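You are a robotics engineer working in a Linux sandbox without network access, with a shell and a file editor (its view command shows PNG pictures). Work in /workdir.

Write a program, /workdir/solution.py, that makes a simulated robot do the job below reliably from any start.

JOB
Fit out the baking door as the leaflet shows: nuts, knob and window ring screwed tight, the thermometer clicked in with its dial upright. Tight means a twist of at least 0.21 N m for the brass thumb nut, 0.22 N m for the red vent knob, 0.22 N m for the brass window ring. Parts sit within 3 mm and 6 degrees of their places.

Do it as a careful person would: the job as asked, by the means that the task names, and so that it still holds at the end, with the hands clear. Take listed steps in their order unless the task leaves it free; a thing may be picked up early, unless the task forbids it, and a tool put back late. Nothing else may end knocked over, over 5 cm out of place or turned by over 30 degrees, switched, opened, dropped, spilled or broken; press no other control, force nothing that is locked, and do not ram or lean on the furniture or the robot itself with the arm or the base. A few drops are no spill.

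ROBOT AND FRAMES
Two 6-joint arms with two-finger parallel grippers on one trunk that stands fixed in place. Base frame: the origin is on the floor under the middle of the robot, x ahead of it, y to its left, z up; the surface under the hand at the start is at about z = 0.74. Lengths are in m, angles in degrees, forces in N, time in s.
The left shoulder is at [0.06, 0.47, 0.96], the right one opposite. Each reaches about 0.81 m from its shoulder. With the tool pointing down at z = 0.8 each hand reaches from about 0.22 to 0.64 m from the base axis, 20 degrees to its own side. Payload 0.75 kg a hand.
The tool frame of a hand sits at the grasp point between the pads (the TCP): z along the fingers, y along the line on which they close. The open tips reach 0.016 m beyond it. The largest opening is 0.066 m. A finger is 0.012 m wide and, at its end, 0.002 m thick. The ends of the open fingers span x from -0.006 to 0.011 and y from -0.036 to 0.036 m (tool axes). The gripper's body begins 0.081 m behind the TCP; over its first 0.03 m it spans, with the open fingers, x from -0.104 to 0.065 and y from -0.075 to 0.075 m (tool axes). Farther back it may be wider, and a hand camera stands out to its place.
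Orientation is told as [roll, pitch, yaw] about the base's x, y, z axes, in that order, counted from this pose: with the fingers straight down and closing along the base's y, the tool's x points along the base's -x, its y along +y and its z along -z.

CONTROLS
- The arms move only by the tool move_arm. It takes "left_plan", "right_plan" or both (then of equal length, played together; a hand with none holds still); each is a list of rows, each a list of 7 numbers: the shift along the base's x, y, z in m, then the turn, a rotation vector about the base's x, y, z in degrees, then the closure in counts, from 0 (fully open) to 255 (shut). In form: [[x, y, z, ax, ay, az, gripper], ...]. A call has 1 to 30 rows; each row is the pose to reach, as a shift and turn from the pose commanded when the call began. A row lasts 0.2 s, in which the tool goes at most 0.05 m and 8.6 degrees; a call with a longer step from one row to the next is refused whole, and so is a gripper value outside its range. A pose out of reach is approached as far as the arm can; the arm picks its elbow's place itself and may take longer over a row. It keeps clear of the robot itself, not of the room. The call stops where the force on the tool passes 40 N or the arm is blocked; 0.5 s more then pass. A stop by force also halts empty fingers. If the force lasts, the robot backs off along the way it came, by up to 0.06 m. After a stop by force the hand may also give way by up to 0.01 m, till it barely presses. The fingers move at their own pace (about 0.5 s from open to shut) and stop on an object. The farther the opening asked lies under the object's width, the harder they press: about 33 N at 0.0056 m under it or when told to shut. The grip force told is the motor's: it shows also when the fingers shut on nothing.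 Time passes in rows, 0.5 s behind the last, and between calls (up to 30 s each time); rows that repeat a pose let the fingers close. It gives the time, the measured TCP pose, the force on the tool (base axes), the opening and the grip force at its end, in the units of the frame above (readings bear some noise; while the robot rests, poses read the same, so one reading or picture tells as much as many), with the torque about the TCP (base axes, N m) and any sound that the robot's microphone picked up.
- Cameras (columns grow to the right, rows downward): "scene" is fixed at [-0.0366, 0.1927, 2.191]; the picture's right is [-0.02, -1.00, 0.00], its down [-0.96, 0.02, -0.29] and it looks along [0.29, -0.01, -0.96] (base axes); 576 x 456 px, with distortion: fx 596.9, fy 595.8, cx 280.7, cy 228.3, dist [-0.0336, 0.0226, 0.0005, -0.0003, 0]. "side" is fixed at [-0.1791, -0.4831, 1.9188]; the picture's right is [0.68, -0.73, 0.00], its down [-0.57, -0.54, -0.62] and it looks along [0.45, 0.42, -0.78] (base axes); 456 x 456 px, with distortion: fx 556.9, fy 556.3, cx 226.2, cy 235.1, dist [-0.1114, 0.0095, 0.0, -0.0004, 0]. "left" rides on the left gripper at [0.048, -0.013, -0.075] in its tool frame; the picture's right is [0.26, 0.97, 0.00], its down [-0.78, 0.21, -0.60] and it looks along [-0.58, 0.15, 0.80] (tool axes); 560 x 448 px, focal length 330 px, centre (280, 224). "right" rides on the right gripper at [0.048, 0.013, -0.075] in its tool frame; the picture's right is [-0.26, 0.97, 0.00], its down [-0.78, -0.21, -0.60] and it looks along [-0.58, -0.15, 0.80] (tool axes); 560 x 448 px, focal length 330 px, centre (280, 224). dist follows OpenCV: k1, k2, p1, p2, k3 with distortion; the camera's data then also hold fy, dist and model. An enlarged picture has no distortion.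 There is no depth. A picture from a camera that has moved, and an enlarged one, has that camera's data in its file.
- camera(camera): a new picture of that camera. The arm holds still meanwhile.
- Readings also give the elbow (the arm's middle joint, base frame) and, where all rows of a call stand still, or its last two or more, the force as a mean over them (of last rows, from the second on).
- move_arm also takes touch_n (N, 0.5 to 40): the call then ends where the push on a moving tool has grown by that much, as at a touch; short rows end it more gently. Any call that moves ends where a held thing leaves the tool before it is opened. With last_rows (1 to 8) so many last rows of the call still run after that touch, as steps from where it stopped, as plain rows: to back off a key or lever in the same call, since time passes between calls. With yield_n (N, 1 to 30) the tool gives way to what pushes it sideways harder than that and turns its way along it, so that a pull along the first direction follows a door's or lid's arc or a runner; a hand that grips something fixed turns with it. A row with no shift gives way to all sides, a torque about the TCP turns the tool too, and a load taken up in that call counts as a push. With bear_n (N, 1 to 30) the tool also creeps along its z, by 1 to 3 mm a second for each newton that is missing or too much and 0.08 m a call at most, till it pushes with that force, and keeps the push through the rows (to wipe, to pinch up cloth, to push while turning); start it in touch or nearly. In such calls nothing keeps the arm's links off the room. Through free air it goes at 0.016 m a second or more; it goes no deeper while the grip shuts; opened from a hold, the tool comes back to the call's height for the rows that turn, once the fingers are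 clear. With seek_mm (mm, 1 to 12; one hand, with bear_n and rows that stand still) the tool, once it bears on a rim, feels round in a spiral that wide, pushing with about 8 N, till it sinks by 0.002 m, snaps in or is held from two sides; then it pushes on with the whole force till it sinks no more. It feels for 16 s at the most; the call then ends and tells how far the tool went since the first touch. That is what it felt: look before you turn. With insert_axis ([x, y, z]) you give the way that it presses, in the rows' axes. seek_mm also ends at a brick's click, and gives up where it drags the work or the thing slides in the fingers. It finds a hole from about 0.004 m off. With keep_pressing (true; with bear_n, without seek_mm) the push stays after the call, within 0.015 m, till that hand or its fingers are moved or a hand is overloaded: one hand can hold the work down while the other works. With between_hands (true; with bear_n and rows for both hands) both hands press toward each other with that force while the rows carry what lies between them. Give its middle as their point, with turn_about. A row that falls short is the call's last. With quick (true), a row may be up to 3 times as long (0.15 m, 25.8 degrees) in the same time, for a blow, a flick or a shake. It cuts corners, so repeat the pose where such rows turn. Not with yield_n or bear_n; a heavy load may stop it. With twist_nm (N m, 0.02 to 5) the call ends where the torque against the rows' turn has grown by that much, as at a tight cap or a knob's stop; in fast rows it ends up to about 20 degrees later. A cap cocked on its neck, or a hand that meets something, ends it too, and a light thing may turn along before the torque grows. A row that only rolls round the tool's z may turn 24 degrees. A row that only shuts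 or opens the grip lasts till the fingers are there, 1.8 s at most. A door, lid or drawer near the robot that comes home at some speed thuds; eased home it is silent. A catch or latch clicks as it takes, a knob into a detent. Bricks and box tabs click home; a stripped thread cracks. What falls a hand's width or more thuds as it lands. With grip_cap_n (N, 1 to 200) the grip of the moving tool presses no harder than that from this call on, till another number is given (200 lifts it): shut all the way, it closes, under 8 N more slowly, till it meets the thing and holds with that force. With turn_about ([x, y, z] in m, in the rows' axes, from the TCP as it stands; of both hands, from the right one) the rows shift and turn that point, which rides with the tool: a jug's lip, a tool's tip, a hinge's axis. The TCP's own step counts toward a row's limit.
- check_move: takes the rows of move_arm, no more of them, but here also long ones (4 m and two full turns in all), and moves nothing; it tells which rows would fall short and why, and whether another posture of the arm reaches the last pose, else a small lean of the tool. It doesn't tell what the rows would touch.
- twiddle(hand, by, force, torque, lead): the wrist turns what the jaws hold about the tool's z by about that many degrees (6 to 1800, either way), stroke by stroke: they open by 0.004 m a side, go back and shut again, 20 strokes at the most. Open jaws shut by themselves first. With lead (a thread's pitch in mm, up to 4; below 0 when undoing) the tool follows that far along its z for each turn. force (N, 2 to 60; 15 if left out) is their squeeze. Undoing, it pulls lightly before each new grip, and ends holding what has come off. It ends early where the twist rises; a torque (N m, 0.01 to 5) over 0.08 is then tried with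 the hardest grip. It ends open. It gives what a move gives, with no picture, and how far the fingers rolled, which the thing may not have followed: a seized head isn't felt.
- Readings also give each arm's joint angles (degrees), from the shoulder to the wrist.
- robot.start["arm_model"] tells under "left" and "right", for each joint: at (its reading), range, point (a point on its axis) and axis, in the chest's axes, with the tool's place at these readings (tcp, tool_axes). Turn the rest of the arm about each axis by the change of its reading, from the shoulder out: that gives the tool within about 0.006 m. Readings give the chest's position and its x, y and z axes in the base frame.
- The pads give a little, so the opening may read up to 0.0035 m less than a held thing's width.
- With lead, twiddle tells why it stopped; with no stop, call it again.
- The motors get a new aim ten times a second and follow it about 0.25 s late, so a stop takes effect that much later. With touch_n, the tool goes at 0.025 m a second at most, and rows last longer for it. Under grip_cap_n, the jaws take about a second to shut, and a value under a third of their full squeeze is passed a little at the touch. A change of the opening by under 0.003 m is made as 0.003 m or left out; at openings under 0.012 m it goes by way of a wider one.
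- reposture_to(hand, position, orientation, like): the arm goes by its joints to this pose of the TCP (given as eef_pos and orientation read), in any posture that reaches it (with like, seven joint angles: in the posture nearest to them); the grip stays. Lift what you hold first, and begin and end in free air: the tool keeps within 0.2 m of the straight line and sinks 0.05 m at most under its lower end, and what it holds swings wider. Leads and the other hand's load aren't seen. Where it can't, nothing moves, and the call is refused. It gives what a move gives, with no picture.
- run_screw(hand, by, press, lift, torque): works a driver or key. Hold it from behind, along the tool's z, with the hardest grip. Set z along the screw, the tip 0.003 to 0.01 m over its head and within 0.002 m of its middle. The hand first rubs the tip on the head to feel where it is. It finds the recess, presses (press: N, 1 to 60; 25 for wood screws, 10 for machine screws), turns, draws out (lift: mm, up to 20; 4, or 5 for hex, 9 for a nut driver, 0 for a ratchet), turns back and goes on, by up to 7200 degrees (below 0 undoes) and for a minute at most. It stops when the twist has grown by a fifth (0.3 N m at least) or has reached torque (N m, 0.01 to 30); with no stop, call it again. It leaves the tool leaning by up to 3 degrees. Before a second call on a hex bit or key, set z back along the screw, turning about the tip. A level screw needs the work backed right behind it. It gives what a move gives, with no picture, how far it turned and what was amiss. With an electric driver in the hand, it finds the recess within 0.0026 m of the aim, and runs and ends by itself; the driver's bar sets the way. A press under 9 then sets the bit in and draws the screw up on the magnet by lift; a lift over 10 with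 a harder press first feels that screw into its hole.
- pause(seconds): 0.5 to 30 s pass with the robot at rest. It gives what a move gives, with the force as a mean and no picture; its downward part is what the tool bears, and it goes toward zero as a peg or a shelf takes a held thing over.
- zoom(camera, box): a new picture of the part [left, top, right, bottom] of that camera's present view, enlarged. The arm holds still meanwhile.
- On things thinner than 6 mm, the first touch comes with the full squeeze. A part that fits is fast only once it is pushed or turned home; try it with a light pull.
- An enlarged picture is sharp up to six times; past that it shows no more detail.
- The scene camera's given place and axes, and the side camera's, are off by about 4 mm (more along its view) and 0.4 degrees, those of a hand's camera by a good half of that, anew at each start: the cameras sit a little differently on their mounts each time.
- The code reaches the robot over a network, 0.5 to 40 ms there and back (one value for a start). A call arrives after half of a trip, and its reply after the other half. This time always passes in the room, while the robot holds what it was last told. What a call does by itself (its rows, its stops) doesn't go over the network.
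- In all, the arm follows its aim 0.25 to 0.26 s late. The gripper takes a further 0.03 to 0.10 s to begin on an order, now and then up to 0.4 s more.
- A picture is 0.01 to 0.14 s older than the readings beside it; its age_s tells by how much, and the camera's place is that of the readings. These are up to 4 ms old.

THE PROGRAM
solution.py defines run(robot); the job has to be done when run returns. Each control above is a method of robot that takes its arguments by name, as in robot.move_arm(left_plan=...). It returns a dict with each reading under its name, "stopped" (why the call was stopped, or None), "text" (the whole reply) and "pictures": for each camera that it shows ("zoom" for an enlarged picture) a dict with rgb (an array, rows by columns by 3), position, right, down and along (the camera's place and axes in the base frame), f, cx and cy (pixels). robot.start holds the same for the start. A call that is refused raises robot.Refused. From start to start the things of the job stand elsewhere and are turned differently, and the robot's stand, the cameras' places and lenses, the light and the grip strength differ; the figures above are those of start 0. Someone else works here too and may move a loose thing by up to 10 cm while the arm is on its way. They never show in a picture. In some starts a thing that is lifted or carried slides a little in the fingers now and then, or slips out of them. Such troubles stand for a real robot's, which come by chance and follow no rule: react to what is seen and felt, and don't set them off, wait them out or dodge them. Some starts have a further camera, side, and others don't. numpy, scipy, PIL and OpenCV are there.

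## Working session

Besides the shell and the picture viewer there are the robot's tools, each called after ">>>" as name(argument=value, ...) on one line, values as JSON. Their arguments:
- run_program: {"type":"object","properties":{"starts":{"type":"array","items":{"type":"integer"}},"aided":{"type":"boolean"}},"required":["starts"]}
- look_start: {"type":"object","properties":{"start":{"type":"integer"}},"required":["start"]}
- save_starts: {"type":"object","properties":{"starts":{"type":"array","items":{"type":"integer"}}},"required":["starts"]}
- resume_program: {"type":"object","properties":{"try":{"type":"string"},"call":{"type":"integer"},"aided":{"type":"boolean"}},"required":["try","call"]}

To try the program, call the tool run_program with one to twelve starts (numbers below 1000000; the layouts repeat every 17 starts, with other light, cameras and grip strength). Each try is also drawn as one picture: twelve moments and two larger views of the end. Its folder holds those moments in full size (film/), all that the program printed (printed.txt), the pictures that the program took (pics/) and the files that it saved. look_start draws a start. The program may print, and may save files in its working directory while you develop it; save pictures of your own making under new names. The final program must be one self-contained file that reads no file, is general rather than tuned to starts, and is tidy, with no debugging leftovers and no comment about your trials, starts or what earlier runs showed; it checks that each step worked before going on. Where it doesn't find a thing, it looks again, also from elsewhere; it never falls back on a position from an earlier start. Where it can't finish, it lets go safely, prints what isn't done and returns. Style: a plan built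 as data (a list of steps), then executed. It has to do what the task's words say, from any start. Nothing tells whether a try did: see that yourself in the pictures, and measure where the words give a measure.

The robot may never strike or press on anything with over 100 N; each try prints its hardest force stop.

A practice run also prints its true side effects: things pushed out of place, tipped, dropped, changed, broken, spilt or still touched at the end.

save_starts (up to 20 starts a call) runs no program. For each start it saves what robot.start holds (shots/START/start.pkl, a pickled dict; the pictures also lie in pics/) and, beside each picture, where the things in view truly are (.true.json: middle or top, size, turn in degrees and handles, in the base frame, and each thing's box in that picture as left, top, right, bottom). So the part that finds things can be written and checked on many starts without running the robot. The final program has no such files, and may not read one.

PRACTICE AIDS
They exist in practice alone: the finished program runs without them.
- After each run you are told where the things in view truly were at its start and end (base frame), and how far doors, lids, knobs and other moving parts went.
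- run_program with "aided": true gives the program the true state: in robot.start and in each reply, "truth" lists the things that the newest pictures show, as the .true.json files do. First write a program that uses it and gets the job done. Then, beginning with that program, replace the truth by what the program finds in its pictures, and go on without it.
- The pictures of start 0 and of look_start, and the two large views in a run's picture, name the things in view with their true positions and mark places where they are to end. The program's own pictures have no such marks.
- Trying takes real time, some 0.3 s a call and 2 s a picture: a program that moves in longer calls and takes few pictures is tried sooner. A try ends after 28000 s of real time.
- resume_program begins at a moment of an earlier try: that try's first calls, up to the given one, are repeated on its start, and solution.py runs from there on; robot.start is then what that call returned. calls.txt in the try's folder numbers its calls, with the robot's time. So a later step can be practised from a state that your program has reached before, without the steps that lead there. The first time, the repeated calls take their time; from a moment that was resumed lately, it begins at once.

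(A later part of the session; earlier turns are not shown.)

```bash
cd /workdir; cat src/40_arm.py; cat src/35_kinds.py; cat /tmp/cl.py /tmp/mp.py; ls runs | tail -30
```

```text
# ---------------------------------------------------------------------------------- one arm

FULL_OPENING = 0.066
TCP = np.zeros(3)


class Arm:
    """Moves one arm to true poses.

    A joint sticks until its aim leads it by more than its friction band, so each move adds that
    lead. Rows without a turn are followed most exactly, so fine moves are plain shifts.
    """
    STIFFNESS = np.array([3.2, 3.1, 5.2, 0.4, 1.2, 0.22])
    MOUNT_SIGMA = np.array([3, 2.5, 3.5, 0.25, 0.25, 0.25])

    def __init__(self, robot, side):
        self.robot, self.side = robot, side
        self.outward = 1 if side == "left" else -1
        self.shoulder = np.array([0.06, 0.47 * self.outward, 0.96])
        self.nominal, self.chain = Chain(self.shoulder), Chain(self.shoulder)
        self.note(robot.start)
        self.opening = FULL_OPENING
        self.told_mount = self.read_pose.inverse() @ View(robot.start["pictures"][side]).told
        self.mount = self.told_mount
        self.errors = np.zeros(len(Chain.SIGMA) + 6)
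        self.sightings = []
        self.heard = ""
        self.regain_aim()

    def note(self, reply):
        """Keep this arm's readings of a reply."""
        axes = Rotation.from_euler("xyz", reply[f"{self.side}_orientation"], degrees=True).as_matrix()
        self.read_pose = Pose(reply[f"{self.side}_eef_pos"], axes @ FINGERS_DOWN)
        self.q = self.nominal.joints(self.read_pose)
        self.joint_readings = list(reply[f"{self.side}_joint angles"])
        self.width = float(reply[f"{self.side}_grip_width"])
        self.twist = -float(self.read_pose.R[:, 2] @ reply[f"{self.side}_torque"])

    @property
    def tool(self):
        return self.chain.tool(self.q)

    @property
    def lead(self):
        return self.solved(self.nominal, self.aim) - self.q - self.sag(self.q)

    def solved(self, chain, tool):
        q = chain.joints(tool)
        if q is None:
            raise Trouble(f"the {self.side} arm cannot reach that far")
        return q

    @staticmethod
    def sag(q):
        """The lead that each joint needs to bear the arm's weight."""
        upper, fore, hand = levers(q)
        return -np.array([0, 0.6 + 1.2 * upper + 0.2 * hand, 0.88 * fore + 0.13 * hand - 0.45, 0, 0.1 + 0.2 * hand, 0])

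    @staticmethod
    def band(q):
        """The further lead at which each joint begins to move."""
        upper, fore, hand = levers(q)
        shoulder, elbow = 0.52 + 0.55 * abs(upper) + 0.3 * fore + 0.15 * hand, 0.52 + 0.08 * hand
        return np.array([0.17, shoulder, elbow, 0.15, 0.3, 0.22])

    def miss(self, goal, tip=TCP):
        return goal.apply(tip) - self.tool.apply(tip)

    # -- motion

    def regain_aim(self):
        """Command the pose that is read, so that the commanded pose is known exactly."""
        angles = Rotation.from_matrix(self.read_pose.R @ FINGERS_DOWN).as_euler("xyz", degrees=True)
        self.aim, self.astray = self.read_pose, False
        self.note(self.robot.reposture_to(hand=self.side, position=self.aim.p.tolist(), orientation=angles.tolist(),
                                          like=self.joint_readings))

    def follow(self, aims, **options):
        """Send these aims as rows, with more rows and calls where they lie far apart."""
        aims, closure = list(aims), 255 * (1 - self.opening / FULL_OPENING)
        while aims:
            rows = [np.zeros(6)]
            while aims and norm(rows[-1][3:]) < 150:
                row = aims[0].offset_from(self.aim) * np.repeat([MM, 1], 3)
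                shift, turn = np.split(row - rows[-1], 2)
                rolls = norm(shift) < 0.02 * MM and norm(np.cross(turn, aims[0].R[:, 2])) < 0.02
                parts = int(1 + max(norm(shift) / 0.049, norm(turn) / (23.5 if rolls else 8.5)))
                if len(rows) + parts > 31 and len(rows) > 1:
                    break
                rows += list(np.linspace(rows[-1], row, parts + 1)[1:])
                end = aims.pop(0)
            plan = [np.r_[row, closure].round(6).tolist() for row in rows[1:]]
            reply = self.robot.move_arm(**{f"{self.side}_plan": plan}, **options)
            self.note(reply)
            self.heard += reply["text"]
            self.aim = end
            if reply["stopped"] or "out of reach" in reply["text"]:
                self.aim, self.astray = self.nominal.tool(self.q + self.sag(self.q)), True
                raise Trouble(f"the {self.side} arm {reply['stopped'] or 'fell short'}")

    def send(self, aims, **options):
        """Lead the aim through these joint angles."""
        poses, last = [], self.q + self.lead
        for q in aims:
            change = np.abs(q - last)
            parts = int(1 + max(change[:5].max() / 8, change[5] / (23 if change[:5].max() < 1e-4 else 8)))
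            poses += [self.nominal.tool(step + self.sag(step)) for step in np.linspace(last, q, parts + 1)[1:]]
            last = q
        self.follow(poses, **options)

    def shift(self, *shifts):
        self.follow([self.aim.shifted(shift) for shift in shifts])

    def slide(self, way):
        """Shift in short rows."""
        self.shift(*np.linspace(0, 1, int(2 + norm(way) / (4 * MM)))[1:, None] * way)

    def drive(self, path, push=0, **options):
        """Take the joints through a path; push is a further lead."""
        last, lead = self.q, np.clip(self.lead, -self.band(self.q), self.band(self.q))
        aims = []
        for q in path:
            step = np.where(np.abs(q - last) > 0.02, q - last, 0)
            ahead = np.where(step != 0, np.sign(step) * self.band(q), lead)
            if not aims and np.abs(ahead - lead).max() > 0.5:
                aims.append(last + lead + 0.8 * (ahead - lead) + push)
            last, lead = last + step, ahead
            aims.append(last + lead + push)
        self.send(aims, **options)
        if norm(self.miss(self.chain.tool(last))) > 0.02:
            self.relax()
            raise Trouble(f"the {self.side} arm is held up")

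    def relax(self):
        """Stop pushing: friction alone holds the arm where it is."""
        self.send([self.q])

    def sinking(self, depth):
        """By how much each joint turns when the tool goes straight down by so much."""
        return self.solved(self.chain, self.tool.raised(-depth)) - self.q

    def pushing(self, tip, newtons):
        """The joints' leads with which this point of the tool frame presses straight down."""
        drops = [(self.tool.apply(tip) - self.chain.tool(self.q + 0.01 * e).apply(tip))[2] for e in np.eye(6)]
        friction = np.clip(self.sinking(3 * MM) / 0.15, -1, 1) * self.band(self.q)
        return newtons * np.degrees(drops) / 0.01 / self.STIFFNESS + friction

    def glide(self, goal, step=0.03):
        """Move in a straight line, slowing toward the end; the hand rolls no farther than the wrist allows."""
        start, way = self.tool, goal.offset_from(self.tool)
        count = int(1 + 1.4 * max(norm(way[:3]) * MM / step, norm(way[3:]) / 8))
        shares = np.sin(np.pi / 2 * np.arange(1, count + 1) / count)
        path = np.array([self.q] + [self.solved(self.chain, start.nudged(share * way)) for share in shares])
        path[:, 5] = np.clip(np.unwrap(path[:, 5], period=360), -171, 171)
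        self.drive(path[1:])

    def swing(self, *stations):
        """Move joint by joint through these joint angles."""
        path, last = [], self.q
        for q in stations:
            way = self.chain.tool(q).offset_from(self.chain.tool(last))
            count = int(1 + max(norm(way[:3]) / 40, norm(way[3:]) / 7.5, np.abs(q - last).max() / 9))
            path += [last + (q - last) * (k + 1) / count for k in range(count)]
            last = q
        self.drive(path + [last])

    def settle(self, goal, tip, within):
        """Come down onto the goal, again and again from the same side, until the tip stands over its place."""
        self.glide(goal, 0.015)
        sense = np.array([1, 1, np.sign(self.sinking(0.01)[2]), 0, 0, 0])
        back = self.nominal.links(self.q - sense * (2.3 * self.band(self.q) + 0.15))[1] - self.nominal.links(self.q)[1]
        back = back * min(1, 0.04 / norm(back)) + 5 * MM * UP
        for _ in range(6):
            miss = self.miss(goal, tip)
            if norm(miss) > 0.012:
                self.glide(goal, 0.015)
                continue
            self.shift(*(miss + share * back for share in (0.8, 1, 0.6, 0.3, 0.12, 0.04, 0)))
            miss = self.miss(goal, tip)
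            if norm(miss[:2]) < within and abs(miss[2]) < 2 * MM:
                return

    def press(self, tip, newtons, wiggle=0):
        """Press straight down with the tip for a moment, rolling to and fro by wiggle."""
        lead, push = self.lead, self.pushing(tip, newtons) + self.sinking(2 * MM)
        rising = [self.q + lead + share * (push - lead) for share in (0.4, 0.7, 1)]
        self.send(rising + [rising[-1] + turn * wiggle * np.eye(6)[5] for turn in (1, -1, 0)])

    def open(self, opening):
        """Move the fingers, with the joints relaxed; an opening of 0 grips."""
        self.opening = opening
        self.send([self.q] * 2)

    # -- the hand camera

    def look(self, points=None):
        """A picture from the hand camera, enlarged around these points if any are given."""
        if points is None:
            picture = self.robot.camera(camera=self.side)["pictures"][self.side]
        else:
            local = (self.tool @ self.mount).local(points)
            pixels = np.array([280, 224]) + 330 * local[:, :2] / np.maximum(local[:, 2:], 0.01)
            half = np.array([1.25, 1]) * np.clip((np.ptp(pixels, axis=0) / [2.5, 2]).max(), 50, 224)
            middle = np.clip((pixels.min(0) + pixels.max(0)) / 2, half, [560, 448] - half)
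            box = np.r_[middle - half, middle + half].tolist()
            picture = self.robot.zoom(camera=self.side, box=box)["pictures"]["zoom"]
        view = View(picture)
        self.read_pose = view.told @ self.told_mount.inverse()
        self.q = self.nominal.joints(self.read_pose)
        view.pose = self.tool @ self.mount
        for hull in Hand.jaws(self.width):
            view.cover(self.tool.apply(hull), view.f / 110)
        return view

    def sight_fingers(self, views):
        """Find where the camera truly sits on the hand: in the mean of its views only the fingers stay sharp."""
        mean = copy(views[0])
        mean.smooth, mean.free = np.mean([view.smooth for view in views], 0), np.ones_like(mean.free)
        matches = [Match(mean, Hand.outline(self.width), lambda x: self.told_mount.nudged(x).inverse(),
                         self.MOUNT_SIGMA, (16, 10, 5, 3, 2), start, faint=5) for start in grid(10, 4, np.eye(6)[:3])]
        match = max(matches, key=lambda match: match.share - match.scatter)
        if match.share < 0.8:
            return False
        self.sightings.append((None, self.told_mount.nudged(match.x), match.covariance(0.1, 0.02)))
        self.calibrate()
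        return True

    def calibrate(self):
        """Fit the arm's and the camera's errors to all the camera poses that were measured."""
        def misses(errors):
            chain, mount = Chain(self.shoulder, errors[:-6]), self.told_mount.nudged(errors[-6:])
            return np.concatenate([weight @ (mount if q is None else chain.tool(q) @ mount).offset_from(seen)
                                   for (q, seen, _), weight in zip(self.sightings, weights)] + [errors / sigma])

        sigma = np.r_[Chain.SIGMA, self.MOUNT_SIGMA]
        weights = [np.linalg.inv(np.linalg.cholesky(spread)) for _, _, spread in self.sightings]
        self.errors = least_squares(misses, self.errors, loss="soft_l1", f_scale=2.5, x_scale=sigma, max_nfev=12).x
        self.chain, self.mount = Chain(self.shoulder, self.errors[:-6]), self.told_mount.nudged(self.errors[-6:])

    def sight_door(self, view, door, rough=False):
        """Measure the camera's pose against the door in this view and let the arm's model agree with it here.

        Gives whether the door was found; None if too little of it is in sight.
        """
        sigma, reaches = [2, 2, 2, 0.5, 0.5, 0.5], (8, 5, 3, 2)
        if rough:
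            view.pose = turned_onto_spots(view, door.apply(DOOR.RIVETS))
            sigma, reaches = [12, 12, 12, 3, 3, 3], (14, 9, 6, 3, 2)
        match = Match(view, DOOR.outline, lambda x: view.pose.nudged(x).inverse() @ door, sigma, reaches)
        if match.share < 0.6 or match.count < (90 if rough else 35):
            return False if match.share < 0.4 and len(match.rows) > 60 else None
        self.sightings.append((self.q, view.pose.nudged(match.x), match.covariance(0.25, 0.05)))
        self.calibrate()
        eye = self.tool @ self.mount
        match = Match(view, DOOR.outline, lambda x: eye.nudged(x).inverse() @ door, [0.3] * 3 + [0.05] * 3, (3, 2))
        self.chain.base = eye.nudged(match.x) @ eye.inverse() @ self.chain.base
        return True


@dataclass(eq=False)
class Kind:
    """A sort of part.

    It is pinched so high over its foot (mm), where it is so wide. After a turn by period about its
    axis it is the same again (0: after any turn). It can come to rest at these tilts.
    """
    name: str
    shape: Shape
    colour: str
    pinch: float = 0
    width: float = 0
    period: float = 0
    tilts: tuple = (0, 90)
    count: int = 1

    def resting(self, place, yaw=0, tilt=0):
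        """Its pose when it rests on the level of place, with its middle above that place."""
        axes = rot_z(yaw) @ rot_x(tilt)
        middle = axes @ (self.shape.height / 2 * UP)
        lowest = (np.vstack(self.shape.hulls) @ axes.T)[:, 2].min()
        return Pose(place - np.r_[middle[:2], lowest], axes)


GLASS = Kind("sight glass", Turned((0, 0), (17.7, 0), (19, 1.2), (19, 13), (0, 13)), "teal", 10, 38)
BUSH = Kind("bush", Turned((3.55, 0), (6.3, 0), (7.55, 1.2), (7.55, 16), (14, 16), (14, 28), (5.4, 28), (3.55, 26.35)),
            "white", 21.5, 28, tilts=(0, 66, 90, 180))
RING = Kind("window ring", Turned((23.35, 1.3), (24.5, 0), (27.6, 0), (27.6, 22.9), (26.6, 24), (14.9, 24),
                                  (14.9, 20.8), (23.35, 20.8)), "brass", 12, 56, tilts=(0, 90, 180))
THERMOMETER = Kind("thermometer", Turned((0, 0), (0.9, 0), (2.85, 2.85), (2.85, 44), (6.7, 44), (6.7, 50), (25, 50),
                                         (26.9, 52), (26.9, 64), (24.3, 65), (0, 65)),
                   "white", 57, 54, tilts=(0, 64, 90, 180))
SPACER = Kind("spacer", Turned((4.5, 1.2), (5.8, 0), (12, 0), (12, 36), (5.8, 36), (4.5, 34.8)),
              "white", 24, 24, count=2)
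BAR = Kind("handle bar", Block((210, 30, 22), [(-75, 4.5), (75, 4.5)]), "wood", 14, 30, period=180)
NUT = Kind("thumb nut", Turned((4.3, 1.1), (5.2, 0), (8.2, 0), (8.2, 5.4), (14.9, 5.4), (14.9, 14.95), (13.9, 16),
                               (4.6, 16)), "brass", 11, 30, tilts=(0, 90, 180), count=2)
DISC = Kind("vent disc", Turned((4.5, 0), (44, 0), (44, 4), (13, 4), (13, 18), (4.5, 18),
                                holes=[(x, y, 4, 9.6) for x, y in ((28, 0), (0, 28), (-28, 0), (0, -28))]),
            "white", 11.5, 26, period=90, tilts=(0,))
COLLAR = Kind("collar", Turned((4.5, 0.9), (5.6, 0), (9.45, 0), (9.45, 16), (5.6, 16), (4.5, 15.1)), "brass", 7.5, 19)
KNOB = Kind("vent knob", Turned((4.3, 1.2), (5.3, 0), (8.9, 0), (8.9, 5.9), (17.8, 5.9), (17.8, 18), (14.8, 21),
                                (0, 21)), "red", 12, 36, tilts=(0, 90, 180))
KINDS = (GLASS, BUSH, RING, THERMOMETER, SPACER, BAR, NUT, DISC, COLLAR, KNOB)
HOLDERS = [Kind("holder", Block((side, side, height), [(0, bore)]), "wood", period=90, tilts=(0,))
           for side, height, bore in ((31, 50, 3.6), (37, 22, 8.8))]
HOLDER_PLATE = rectangle(-12, 12, -39, 39, 5)
LEAFLET = [np.vstack([rectangle(x, x + 25, -212, 212, z) for z in (1.8 * x, min(1.8 * x + 45, 267))])
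           for x in range(0, 150, 25)]


@dataclass(eq=False)
class Part:
    kind: Kind
    pose: Pose

    @property
    def hulls(self):
        return [self.pose.apply(hull) for hull in self.kind.shape.hulls]

    @property
    def waist(self):
        return self.pose.apply(self.kind.pinch * MM * UP)

    @property
    def centre(self):
        return self.pose.apply(self.kind.shape.height / 2 * UP)
import glob,re,os,sys
r='/workdir/runs/'+sys.argv[1];lo,hi=int(sys.argv[2]),int(sys.argv[3])
calls=[l.split() for l in open(r+'/calls.txt')]
fs=sorted(int(os.path.basename(f).split('_')[0]) for f in glob.glob(r+'/pics/*.png') if not os.path.basename(f).startswith('000'))
it=iter(fs);out=[];last=0
for c in calls:
    t=float(c[1]);k=c[3]
    s={'move_arm':'m%.1f'%(t-last),'reposture_to':'R'}.get(k) or '[%s%d c%s t%.0f]'%(k[0],next(it,-1),c[0],t)
    last=t
    if lo<=int(c[0])<=hi:out.append(s)
print(' '.join(out))
import sys,glob,cv2,numpy as np
run=sys.argv[1];ns=[int(x) for x in sys.argv[3:]]
ims=[]
for n in ns:
    f=glob.glob('/workdir/runs/%s/pics/%03d_*.png'%(run,n))[0]
    im=cv2.imread(f);im=np.uint8(255*(im/255)**.8);im=cv2.resize(im,(450,360));cv2.putText(im,str(n),(5,20),0,.6,(0,255,255),1);ims.append(im)
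while len(ims)%4:ims.append(ims[0]*0)
cv2.imwrite(sys.argv[2],np.vstack([np.hstack(ims[i:i+4]) for i in range(0,len(ims),4)]))
020_start90
020_start99
021_start1003
021_start1010
021_start1014
021_start1018
022_start2006
022_start2007
022_start2008
022_start2009
022_start2010
022_start2011
022_start2012
022_start2014
022_start2015
022_start2016
022_start2019
022_start2020
023_start3016
023_start3020
023_start3021
023_start3024
023_start3025
023_start4013
023_start4023
023_start4026
023_start4027
023_start4028
023_start5011
023_start5015
```

```bash
cd /workdir; ls runs/023_start4028; cat runs/023_start4028/printed.txt; wc -l runs/023_start4028/calls.txt; python3 /tmp/cl.py 023_start4028 1 5000 | tr ' ' '\n' | grep -n "^\[" | wc -l;  python3 /tmp/cl.py 023_start4028 900 5000 | tail -c 5000
```

```text
calls.txt
film
film.png
pics
printed.txt
solution.py
The window ring is tight at 0.58 N m.
The left thumb nut is tight at 0.46 N m.
The right thumb nut is tight at 0.49 N m.
screw vent knob: the fingers did not close on the vent knob
screw vent knob: the fingers did not close on the vent knob
screw vent knob: the fingers did not close on the vent knob
screw vent knob: the fingers did not close on the vent knob
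screw vent knob: the fingers did not close on the vent knob
screw vent knob: the fingers did not close on the vent knob
Not done: screw vent knob
1118 runs/023_start4028/calls.txt
281
m1.9 m1.6 m0.7 m0.9 m0.9 m1.7 R m0.9 m1.2 R m6.5 m1.1 m1.4 [z970 c913 t1514] [z971 c914 t1514] [z972 c915 t1514] [z973 c916 t1514] [z974 c917 t1514] [z975 c918 t1514] [z976 c919 t1514] [z977 c920 t1514] m5.1 [c980 c922 t1519] [z981 c923 t1520] m1.4 [c983 c925 t1521] [z984 c926 t1522] m4.5 [c986 c928 t1526] [z987 c929 t1527] m6.7 m2.1 [c990 c932 t1535] [z991 c933 t1536] m6.5 m3.6 [z994 c936 t1546] [z995 c937 t1546] [z996 c938 t1546] [z997 c939 t1546] [z998 c940 t1546] [z999 c941 t1546] [z1000 c942 t1546] [z1001 c943 t1546] m8.1 m1.5 m0.9 [c1005 c947 t1557] [z1006 c948 t1557] m1.0 m1.9 m1.9 m1.9 m1.9 m1.5 m0.9 m2.3 m1.7 R m0.9 m1.1 R m6.5 m0.7 [z1022 c964 t1583] [z1023 c965 t1583] [z1024 c966 t1583] [z1025 c967 t1583] [z1026 c968 t1583] [z1027 c969 t1583] [z1028 c970 t1583] [z1029 c971 t1583] m5.2 [c1031 c973 t1588] [z1032 c974 t1589] m1.8 [c1034 c976 t1591] [z1035 c977 t1591] m4.4 [c1037 c979 t1596] [z1038 c980 t1596] m6.6 m2.2 [c1042 c983 t1605] [z1043 c984 t1605] m6.6 m3.5 [z1046 c987 t1615] [z1047 c988 t1615] [z1048 c989 t1615] [z1049 c990 t1615] [z1050 c991 t1615] [z1051 c992 t1615] [z1052 c993 t1615] [z1053 c994 t1615] m7.6 m1.5 [c1056 c997 t1624] [z1057 c998 t1625] m1.3 m1.9 m1.5 m0.7 m0.9 m0.9 m1.8 R m0.9 m0.9 R m6.5 m1.1 m0.9 [z1072 c1013 t1646] [z1073 c1014 t1646] [z1074 c1015 t1646] [z1075 c1016 t1646] [z1076 c1017 t1646] [z1077 c1018 t1646] [z1078 c1019 t1646] [z1079 c1020 t1646] m5.2 [c1081 c1022 t1651] [z1082 c1023 t1652] m1.4 [c1084 c1025 t1653] [z1085 c1026 t1653] m4.5 [c1087 c1028 t1658] [z1088 c1029 t1658] m6.6 m2.1 [c1091 c1032 t1667] [z1092 c1033 t1668] m6.4 m3.9 [z1095 c1036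 t1678] [z1096 c1037 t1678] [z1097 c1038 t1678] [z1098 c1039 t1678] [z1099 c1040 t1678] [z1100 c1041 t1678] [z1101 c1042 t1678] [z1102 c1043 t1678] m8.2 m1.5 [c1106 c1046 t1688] [z1107 c1047 t1688] m1.4 m1.9 m1.9 m1.5 m0.7 m0.9 m0.9 m1.5 R m0.9 m1.1 R m6.5 m0.7 [z1122 c1062 t1710] [z1123 c1063 t1710] [z1124 c1064 t1710] [z1125 c1065 t1710] [z1126 c1066 t1710] [z1127 c1067 t1710] [z1128 c1068 t1710] [z1129 c1069 t1710] m4.9 [c1131 c1071 t1715] [z1132 c1072 t1715] m1.8 [c1134 c1074 t1717] [z1135 c1075 t1717] m4.4 [c1137 c1077 t1722] [z1138 c1078 t1722] m6.8 m2.1 [c1141 c1081 t1731] [z1142 c1082 t1732] m6.5 m3.5 [z1145 c1085 t1742] [z1146 c1086 t1742] [z1147 c1087 t1742] [z1148 c1088 t1742] [z1149 c1089 t1742] [z1150 c1090 t1742] [z1151 c1091 t1742] [z1152 c1092 t1742] m8.8 m1.5 [c1155 c1095 t1752] [z1156 c1096 t1753] m1.3 m1.9 m1.9 m1.5 m1.4 m0.9 m1.8 R m0.9 m0.9 R m6.5 m1.1 m1.1 [z1171 c1111 t1776] [z1172 c1112 t1776] [z1173 c1113 t1776] [z1174 c1114 t1776] [z1175 c1115 t1776] [z1176 c1116 t1776] [z1177 c1117 t1776] [z1178 c1118 t1776]
```

```bash
cd /workdir; cat src/20_view.py
```

```text
# ---------------------------------------------------------------------------------- pictures

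class View:
    """A picture as a pinhole camera sees it, with that camera's pose as told and as believed."""

    def __init__(self, picture):
        rgb = np.ascontiguousarray(picture["rgb"])
        self.f = float(picture["f"])
        self.centre = np.array([picture["cx"], picture["cy"]], float)
        if picture.get("dist") is not None:
            cx, cy = self.centre
            lens = np.array([[self.f, 0, cx], [0, picture.get("fy", self.f), cy], [0, 0, 1]])
            plain = np.array([[self.f, 0, cx], [0, self.f, cy], [0, 0, 1]])
            rgb = cv2.undistort(rgb, lens, np.array(picture["dist"], float), None, plain)
        self.centre -= 0.5
        self.rgb = rgb
        self.smooth = cv2.GaussianBlur(rgb.astype(np.float32), (0, 0), 0.7)
        self.size = np.array(rgb.shape[1::-1])
        axes = np.column_stack([picture["right"], picture["down"], picture["along"]])
        self.told = Pose(picture["position"], Rotation.from_matrix(axes).as_matrix())
        self.pose = self.told
        self.free = np.ones(rgb.shape[:2], np.uint8)

    def pixels(self, local):
        return self.centre + self.f * local[..., :2] / np.maximum(local[..., 2:], 1e-3)

    def project(self, points):
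        return self.pixels(self.pose.local(points))

    def ray(self, pixel):
        return self.pose.R @ unit(np.r_[(np.asarray(pixel) - self.centre) / self.f, 1])

    def on_level(self, pixel, height):
        ray = self.ray(pixel)
        return self.pose.p + ray * (height - self.pose.p[2]) / ray[2]

    def cover(self, points, margin=0):
        """Mark what lies behind the convex body with these corners as hidden."""
        hull = cv2.convexHull(np.clip(self.project(points), -9000, 9000).astype(np.int32))
        cv2.fillConvexPoly(self.free, hull, 0)
        if margin:
            cv2.polylines(self.free, [hull], True, 0, 2 * int(margin))

    def shows(self, pixels, border=3):
        inside = ((pixels >= border) & (pixels < self.size - 1 - border)).all(-1)
        at = np.clip(np.round(pixels), 0, self.size - 1).astype(int)
        return inside & (self.free[at[..., 1], at[..., 0]] > 0)

    def colours(self, pixels):
        grid = np.asarray(pixels, np.float32).reshape(-1, pixels.shape[-2], 2)
        found = cv2.remap(self.smooth, grid, None, cv2.INTER_LINEAR, borderMode=cv2.BORDER_REPLICATE)
        return found.reshape(*pixels.shape[:-1], 3)

    def edges(self, pixels, normals, reach, signs):
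        """How far along each normal the likeliest edge lies, and its contrast.

        A sign of 1 asks for an edge that is brighter against the normal, -1 for the opposite.
        """
        step = 0.5 if reach <= 8 else 1.0
        lag = int(round(1 / step))
        along = np.arange(-reach - 2, reach + 2.01, step)
        line = pixels[:, None] + along[:, None] * normals[:, None]
        side = 1.5 * np.c_[-normals[:, 1], normals[:, 0]][:, None]
        profile = (self.colours(line - side) + self.colours(line) + self.colours(line + side)) / 3
        change = profile[:, :-2 * lag] - profile[:, 2 * lag:]
        along = along[lag:-lag]
        contrast = np.linalg.norm(change, axis=2)
        contrast[change.sum(2) * signs[:, None] < 0] = 0
        inner = contrast[:, 1:-1]
        peak = (inner >= contrast[:, :-2]) & (inner > contrast[:, 2:]) & self.shows(line[:, lag + 1:-lag - 1], 1)
        merit = peak * np.sqrt(inner) * np.exp(-0.5 * (along[1:-1] / (0.8 * reach)) ** 2)
        best = merit.argmax(1) + 1
        rows = np.arange(len(pixels))
        a, b, c = (contrast[rows, best + k] for k in (-1, 0, 1))
        offset = along[best] + step * np.clip(0.5 * (a - c) / np.minimum(a - 2 * b + c, -1e-6), -0.5, 0.5)
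        return offset, np.where(merit.max(1) > 0, b, 0)


class Outline:
    """Points on a thing's visible edges: place, direction, brighter side and weight.

    Seen in a picture, sign 1 means brighter on the left of the direction.
    """

    def __init__(self, rows=None):
        self.rows = np.zeros((0, 8)) if rows is None else rows

    @classmethod
    def of(cls, points, tangents, sign=0, weight=1.0):
        points = np.atleast_2d(points)
        ones = np.ones(len(points))
        return cls(np.c_[points, np.broadcast_to(tangents, points.shape), sign * ones, weight * ones])

    @classmethod
    def circle(cls, centre, radius, count, sign=0, weight=1.0):
        """A level circle; seen from above, sign 1 means brighter inside."""
        angles = np.arange(count) * 2 * np.pi / count
        c, s = np.cos(angles), np.sin(angles)
        return cls.of(np.asarray(centre) + radius * np.c_[c, s, 0 * c], np.c_[-s, c, 0 * c], sign, weight)

    @classmethod
    def line(cls, a, b, count, sign=0, weight=1.0):
        a, b = np.asarray(a, float), np.asarray(b, float)
        return cls.of(a + (b - a) * ((np.arange(count) + 0.5) / count)[:, None], unit(b - a), sign, weight)

    def __add__(self, other):
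        return Outline(np.vstack([self.rows, other.rows]))

    def __len__(self):
        return len(self.rows)

    def only(self, mask):
        return Outline(self.rows[mask])

    @property
    def points(self):
        return self.rows[:, :3]


class Match:
    """An outline fitted to a picture.

    place(x) gives the pose of the outline's frame as the camera sees it; sigma is how far each
    x may plausibly stray from 0.
    """

    def __init__(self, view, outline, place, sigma, reaches, start=None, faint=7.0):
        self.view, self.place = view, place
        sigma = np.asarray(sigma, float)
        self.x = np.zeros(len(sigma)) if start is None else np.array(start, float)
        self.information = np.zeros((len(sigma), len(sigma)))
        self.rows, self.count, self.share, self.scatter = [], 0, 0.0, 9.0
        for reach in reaches:
            rows = outline.rows[view.shows(self.pixels(outline.points, self.x))]
            if len(rows) < 6:
                return
            points = rows[:, :3]
            pixels = self.pixels(points, self.x)
            ahead = self.pixels(points + 1e-4 * rows[:, 3:6], self.x) - pixels
            normals = np.c_[-ahead[:, 1], ahead[:, 0]] / (np.linalg.norm(ahead, axis=1, keepdims=True) + 1e-12)
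            offset, contrast = view.edges(pixels, normals, reach, rows[:, 6])
            seen = (pixels * normals).sum(1) + offset
            trust = rows[:, 7] * np.clip(contrast / (3 * faint), 0, 1) * (contrast > faint)
            slopes = np.column_stack([
                ((self.pixels(points, self.x + 0.01 * e) - pixels) * normals).sum(1) / 0.01
                for e in np.eye(len(sigma))])
            for scale in np.maximum(reach * np.array([1.0, 0.5, 0.3, 0.2]), 0.5):
                miss = seen - (self.pixels(points, self.x) * normals).sum(1)
                weight = trust / (1 + (miss / scale) ** 2) ** 2
                self.information = slopes.T @ (weight[:, None] * slopes)
                self.x += np.linalg.solve(self.information + np.diag(sigma ** -2.0),
                                          slopes.T @ (weight * miss) - self.x / sigma ** 2)
            miss = np.abs(seen - (self.pixels(points, self.x) * normals).sum(1))
            self.good = (trust > 0) & (miss < max(1.2, 0.3 * reach))
            self.rows, self.miss = rows, miss
            self.count = int(self.good.sum())
            self.share = float(rows[self.good, 7].sum() / rows[:, 7].sum())
            self.scatter = float(np.sqrt(np.mean(miss[self.good] ** 2))) if self.count else 9.0

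    def pixels(self, points, x):
        return self.view.pixels(self.place(x).apply(points))

    def covariance(self, mm, degrees):
        """How unsure a fitted pose is, given this much doubt beyond what the picture leaves."""
        return np.linalg.inv(self.information / 2 + 1e-3 * np.eye(6)) + np.diag([mm ** 2] * 3 + [degrees ** 2] * 3)


def turned_onto_spots(view, points):
    """The camera's pose, turned so that these points fall on small bright spots in a dark field."""
    grey = cv2.GaussianBlur(view.rgb.min(2).astype(np.float32), (0, 0), 1)
    bright = (grey > 1.4 * cv2.morphologyEx(grey, cv2.MORPH_OPEN, np.ones((21, 21))) + 16).astype(np.uint8)
    green = view.smooth[..., 1] > 1.12 * view.smooth[..., 0] + 2
    _, _, stats, centres = cv2.connectedComponentsWithStats(bright * view.free)
    empty = np.ones(grey.shape, np.uint8)
    for (x, y, w, h, area), (u, v) in zip(stats[1:], centres[1:]):
        around = np.s_[max(y - 3, 0):y + h + 3, max(x - 3, 0):x + w + 3]
        if 6 < area < 330 and max(w, h) < 2.2 * min(w, h) and green[around].mean() < 0.3:
            empty[int(v + 0.5), int(u + 0.5)] = 0
    nearness = np.exp(-0.5 * (cv2.distanceTransform(empty, cv2.DIST_L2, 3) / 7) ** 2)
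    turns = np.mgrid[-11:11.1:0.8, -11:11.1:0.8, -9:9.1:1.5].reshape(3, -1).T
    axes = view.pose.R @ Rotation.from_rotvec(turns, degrees=True).as_matrix()
    pixels = view.pixels((points - view.pose.p) @ axes)
    at = np.clip(np.round(pixels), 0, view.size - 1).astype(int)
    return Pose(view.pose.p, axes[(nearness[at[..., 1], at[..., 0]] * view.shows(pixels)).sum(1).argmax()])


def grid(reach, step, axes):
    """Shifts up to a reach along each of these axes, within a ball."""
    line = np.arange(-int(reach / step), int(reach / step) + 1) * step
    shifts = np.stack(np.meshgrid(*[line] * len(axes)), -1).reshape(-1, len(axes))
    return shifts[np.linalg.norm(shifts, axis=1) <= reach + 1e-9] @ np.array(axes, float)


class Search:
    """Scores outlines against a picture's edges, forgiving misses of about blur pixels."""

    def __init__(self, view, blur):
        self.view, self.scale = view, min(1.0, 1.2 / blur)
        small = cv2.resize(view.smooth, None, fx=self.scale, fy=self.scale, interpolation=cv2.INTER_AREA)
        small = np.log(small + 25)
        gx, gy = (cv2.Sobel(small, -1, dx, 1 - dx, scale=1 / 8) for dx in (1, 0))
        strength = np.hypot(np.linalg.norm(gx, axis=2), np.linalg.norm(gy, axis=2)) + 1e-6
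        self.maps = []
        for angle in np.radians(np.arange(0, 180, 15)):
            across = np.linalg.norm(gx * np.cos(angle) + gy * np.sin(angle), axis=2) / strength
            self.maps.append(cv2.GaussianBlur(across ** 8 * strength ** 2 / (strength ** 2 + 0.04 ** 2), (0, 0), 0.6))
        self.maps = np.array(self.maps)

    def scores(self, shape, pose, shifts):
        outline = shape.outline(pose.local(self.view.pose.p))
        points = pose.apply(outline.points)
        ahead = self.view.project(pose.apply(outline.points + 1e-4 * outline.rows[:, 3:6])) - self.view.project(points)
        bins = np.round(np.degrees(np.arctan2(ahead[:, 0], -ahead[:, 1])) / 15).astype(int) % 12
        pixels = self.view.project(points + shifts[:, None])
        shown = self.view.shows(pixels)
        at = np.clip((pixels + 0.5) * self.scale, 0, np.array(self.maps.shape[:0:-1]) - 1).astype(int)
        found = (self.maps[bins, at[..., 1], at[..., 0]] * shown).sum(1)
        return found / np.maximum(shown.sum(1), 0.5 * len(points))


def refine(view, shape, pose, sigma, slack, frame=np.eye(3)):
    """Fit a shape that is within slack (m) of this pose; sigma is in the axes of frame, about the shape's middle."""
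    pivot = Pose(pose.apply(shape.height / 2 * UP), frame)
    inner, seen_from = pivot.inverse() @ pose, view.pose.inverse() @ pivot
    reach = max(slack * view.f / seen_from.p[2], 2.5)
    sigma = np.asarray(sigma) * min(seen_from.p[2] / view.f / (0.4 * MM), 1)
    x = np.zeros(6)
    for reaches in ((reach, 0.7 * reach), (max(0.45 * reach, 2.5), max(0.3 * reach, 2), 2)):
        outline = shape.outline((pivot @ Pose().nudged(x) @ inner).local(view.pose.p))
        match = Match(view, outline, lambda x: seen_from @ Pose().nudged(x) @ inner, sigma, reaches, x, faint=4)
        x = match.x
    return pivot @ Pose().nudged(x) @ inner, match


def locate(view, shape, guesses, shifts, step, sigma, frame=np.eye(3), tries=3):
    """The pose among the shifted guesses at which the shape fits the picture best, and that fit."""
    search = Search(view, step * view.f / view.pose.local(guesses[0].p)[2])
    found = []
    for guess in guesses:
        scores = search.scores(shape, guess, shifts)
        found.append((scores.max(), guess.shifted(shifts[scores.argmax()])))
    found.sort(key=lambda item: -item[0])
    fits = [refine(view, shape, pose, sigma, 1.2 * step, frame) for _, pose in found[:tries]]
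    return max(fits, key=lambda fit: fit[1].share * min(fit[1].count, 40))
```

```bash
cd /workdir; python3 /tmp/cl.py 023_start4028 735 880
```

```text
m1.5 m1.0 m1.9 m2.9 m0.9 [z794 c740 t1278] [c795 c741 t1278] m0.9 m1.9 m1.9 m1.9 m1.9 m1.9 m2.0 m0.9 m0.9 m0.9 m1.3 m1.3 m1.1 m0.9 m0.9 m0.9 m1.7 [c814 c759 t1301] [z815 c760 t1301] m2.3 m6.5 m2.5 m1.5 [z820 c765 t1314] m2.0 m1.9 m1.9 m1.9 m1.9 m1.9 m1.3 m0.8 m0.9 m1.9 m6.5 m1.7 m0.9 [z834 c779 t1340] [c835 c780 t1340] m0.9 m1.9 m1.9 m1.9 m1.9 m1.9 m2.0 m0.9 m0.9 m0.9 m1.3 m0.9 m0.9 m0.9 m0.9 m1.7 [c852 c797 t1362] [z853 c798 t1362] m1.4 m3.3 m1.6 [z858 c802 t1368] m1.1 m1.9 m1.9 m1.5 m1.0 m1.9 m3.3 m1.1 [z867 c811 t1382] [c868 c812 t1382] m1.0 m1.9 m1.9 m1.9 m1.9 m1.9 m1.9 m0.9 m0.9 m0.9 m0.9 m1.8 [c881 c825 t1400] [z882 c826 t1400] m1.7 [c884 c828 t1401] [z885 c829 t1401] m4.6 [c887 c831 t1406] [z888 c832 t1406] m4.6 [c890 c834 t1411] [z891 c835 t1411] m6.4 m2.5 [z894 c838 t1420] [z895 c839 t1420] [z896 c840 t1420] [z897 c841 t1420] [z898 c842 t1420] [z899 c843 t1420] [z900 c844 t1420] [z901 c845 t1420] m7.8 m1.5 m0.9 [c905 c849 t1430] [z906 c850 t1431] m1.0 m1.9 m1.5 m0.7 m1.0 m0.9 m1.7 R m0.8 m1.2 R m6.6 m1.1 [z921 c864 t1451] [z922 c865 t1451] [z923 c866 t1451] [z924 c867 t1451] [z925 c868 t1451] [z926 c869 t1451] [z927 c870 t1451] [z928 c871 t1451] m5.1 [c930 c873 t1456] [z931 c874 t1456] m1.4 [c933 c876 t1458] [z934 c877 t1458] m4.6 [c936 c879 t1463] [z937 c880 t1463]
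```

```bash
cd /workdir; python3 /tmp/mp.py 023_start4028 /tmp/m.png 834 835 852 853 858 867 868 881 882 884 885 887
```

```text
(no output)
```

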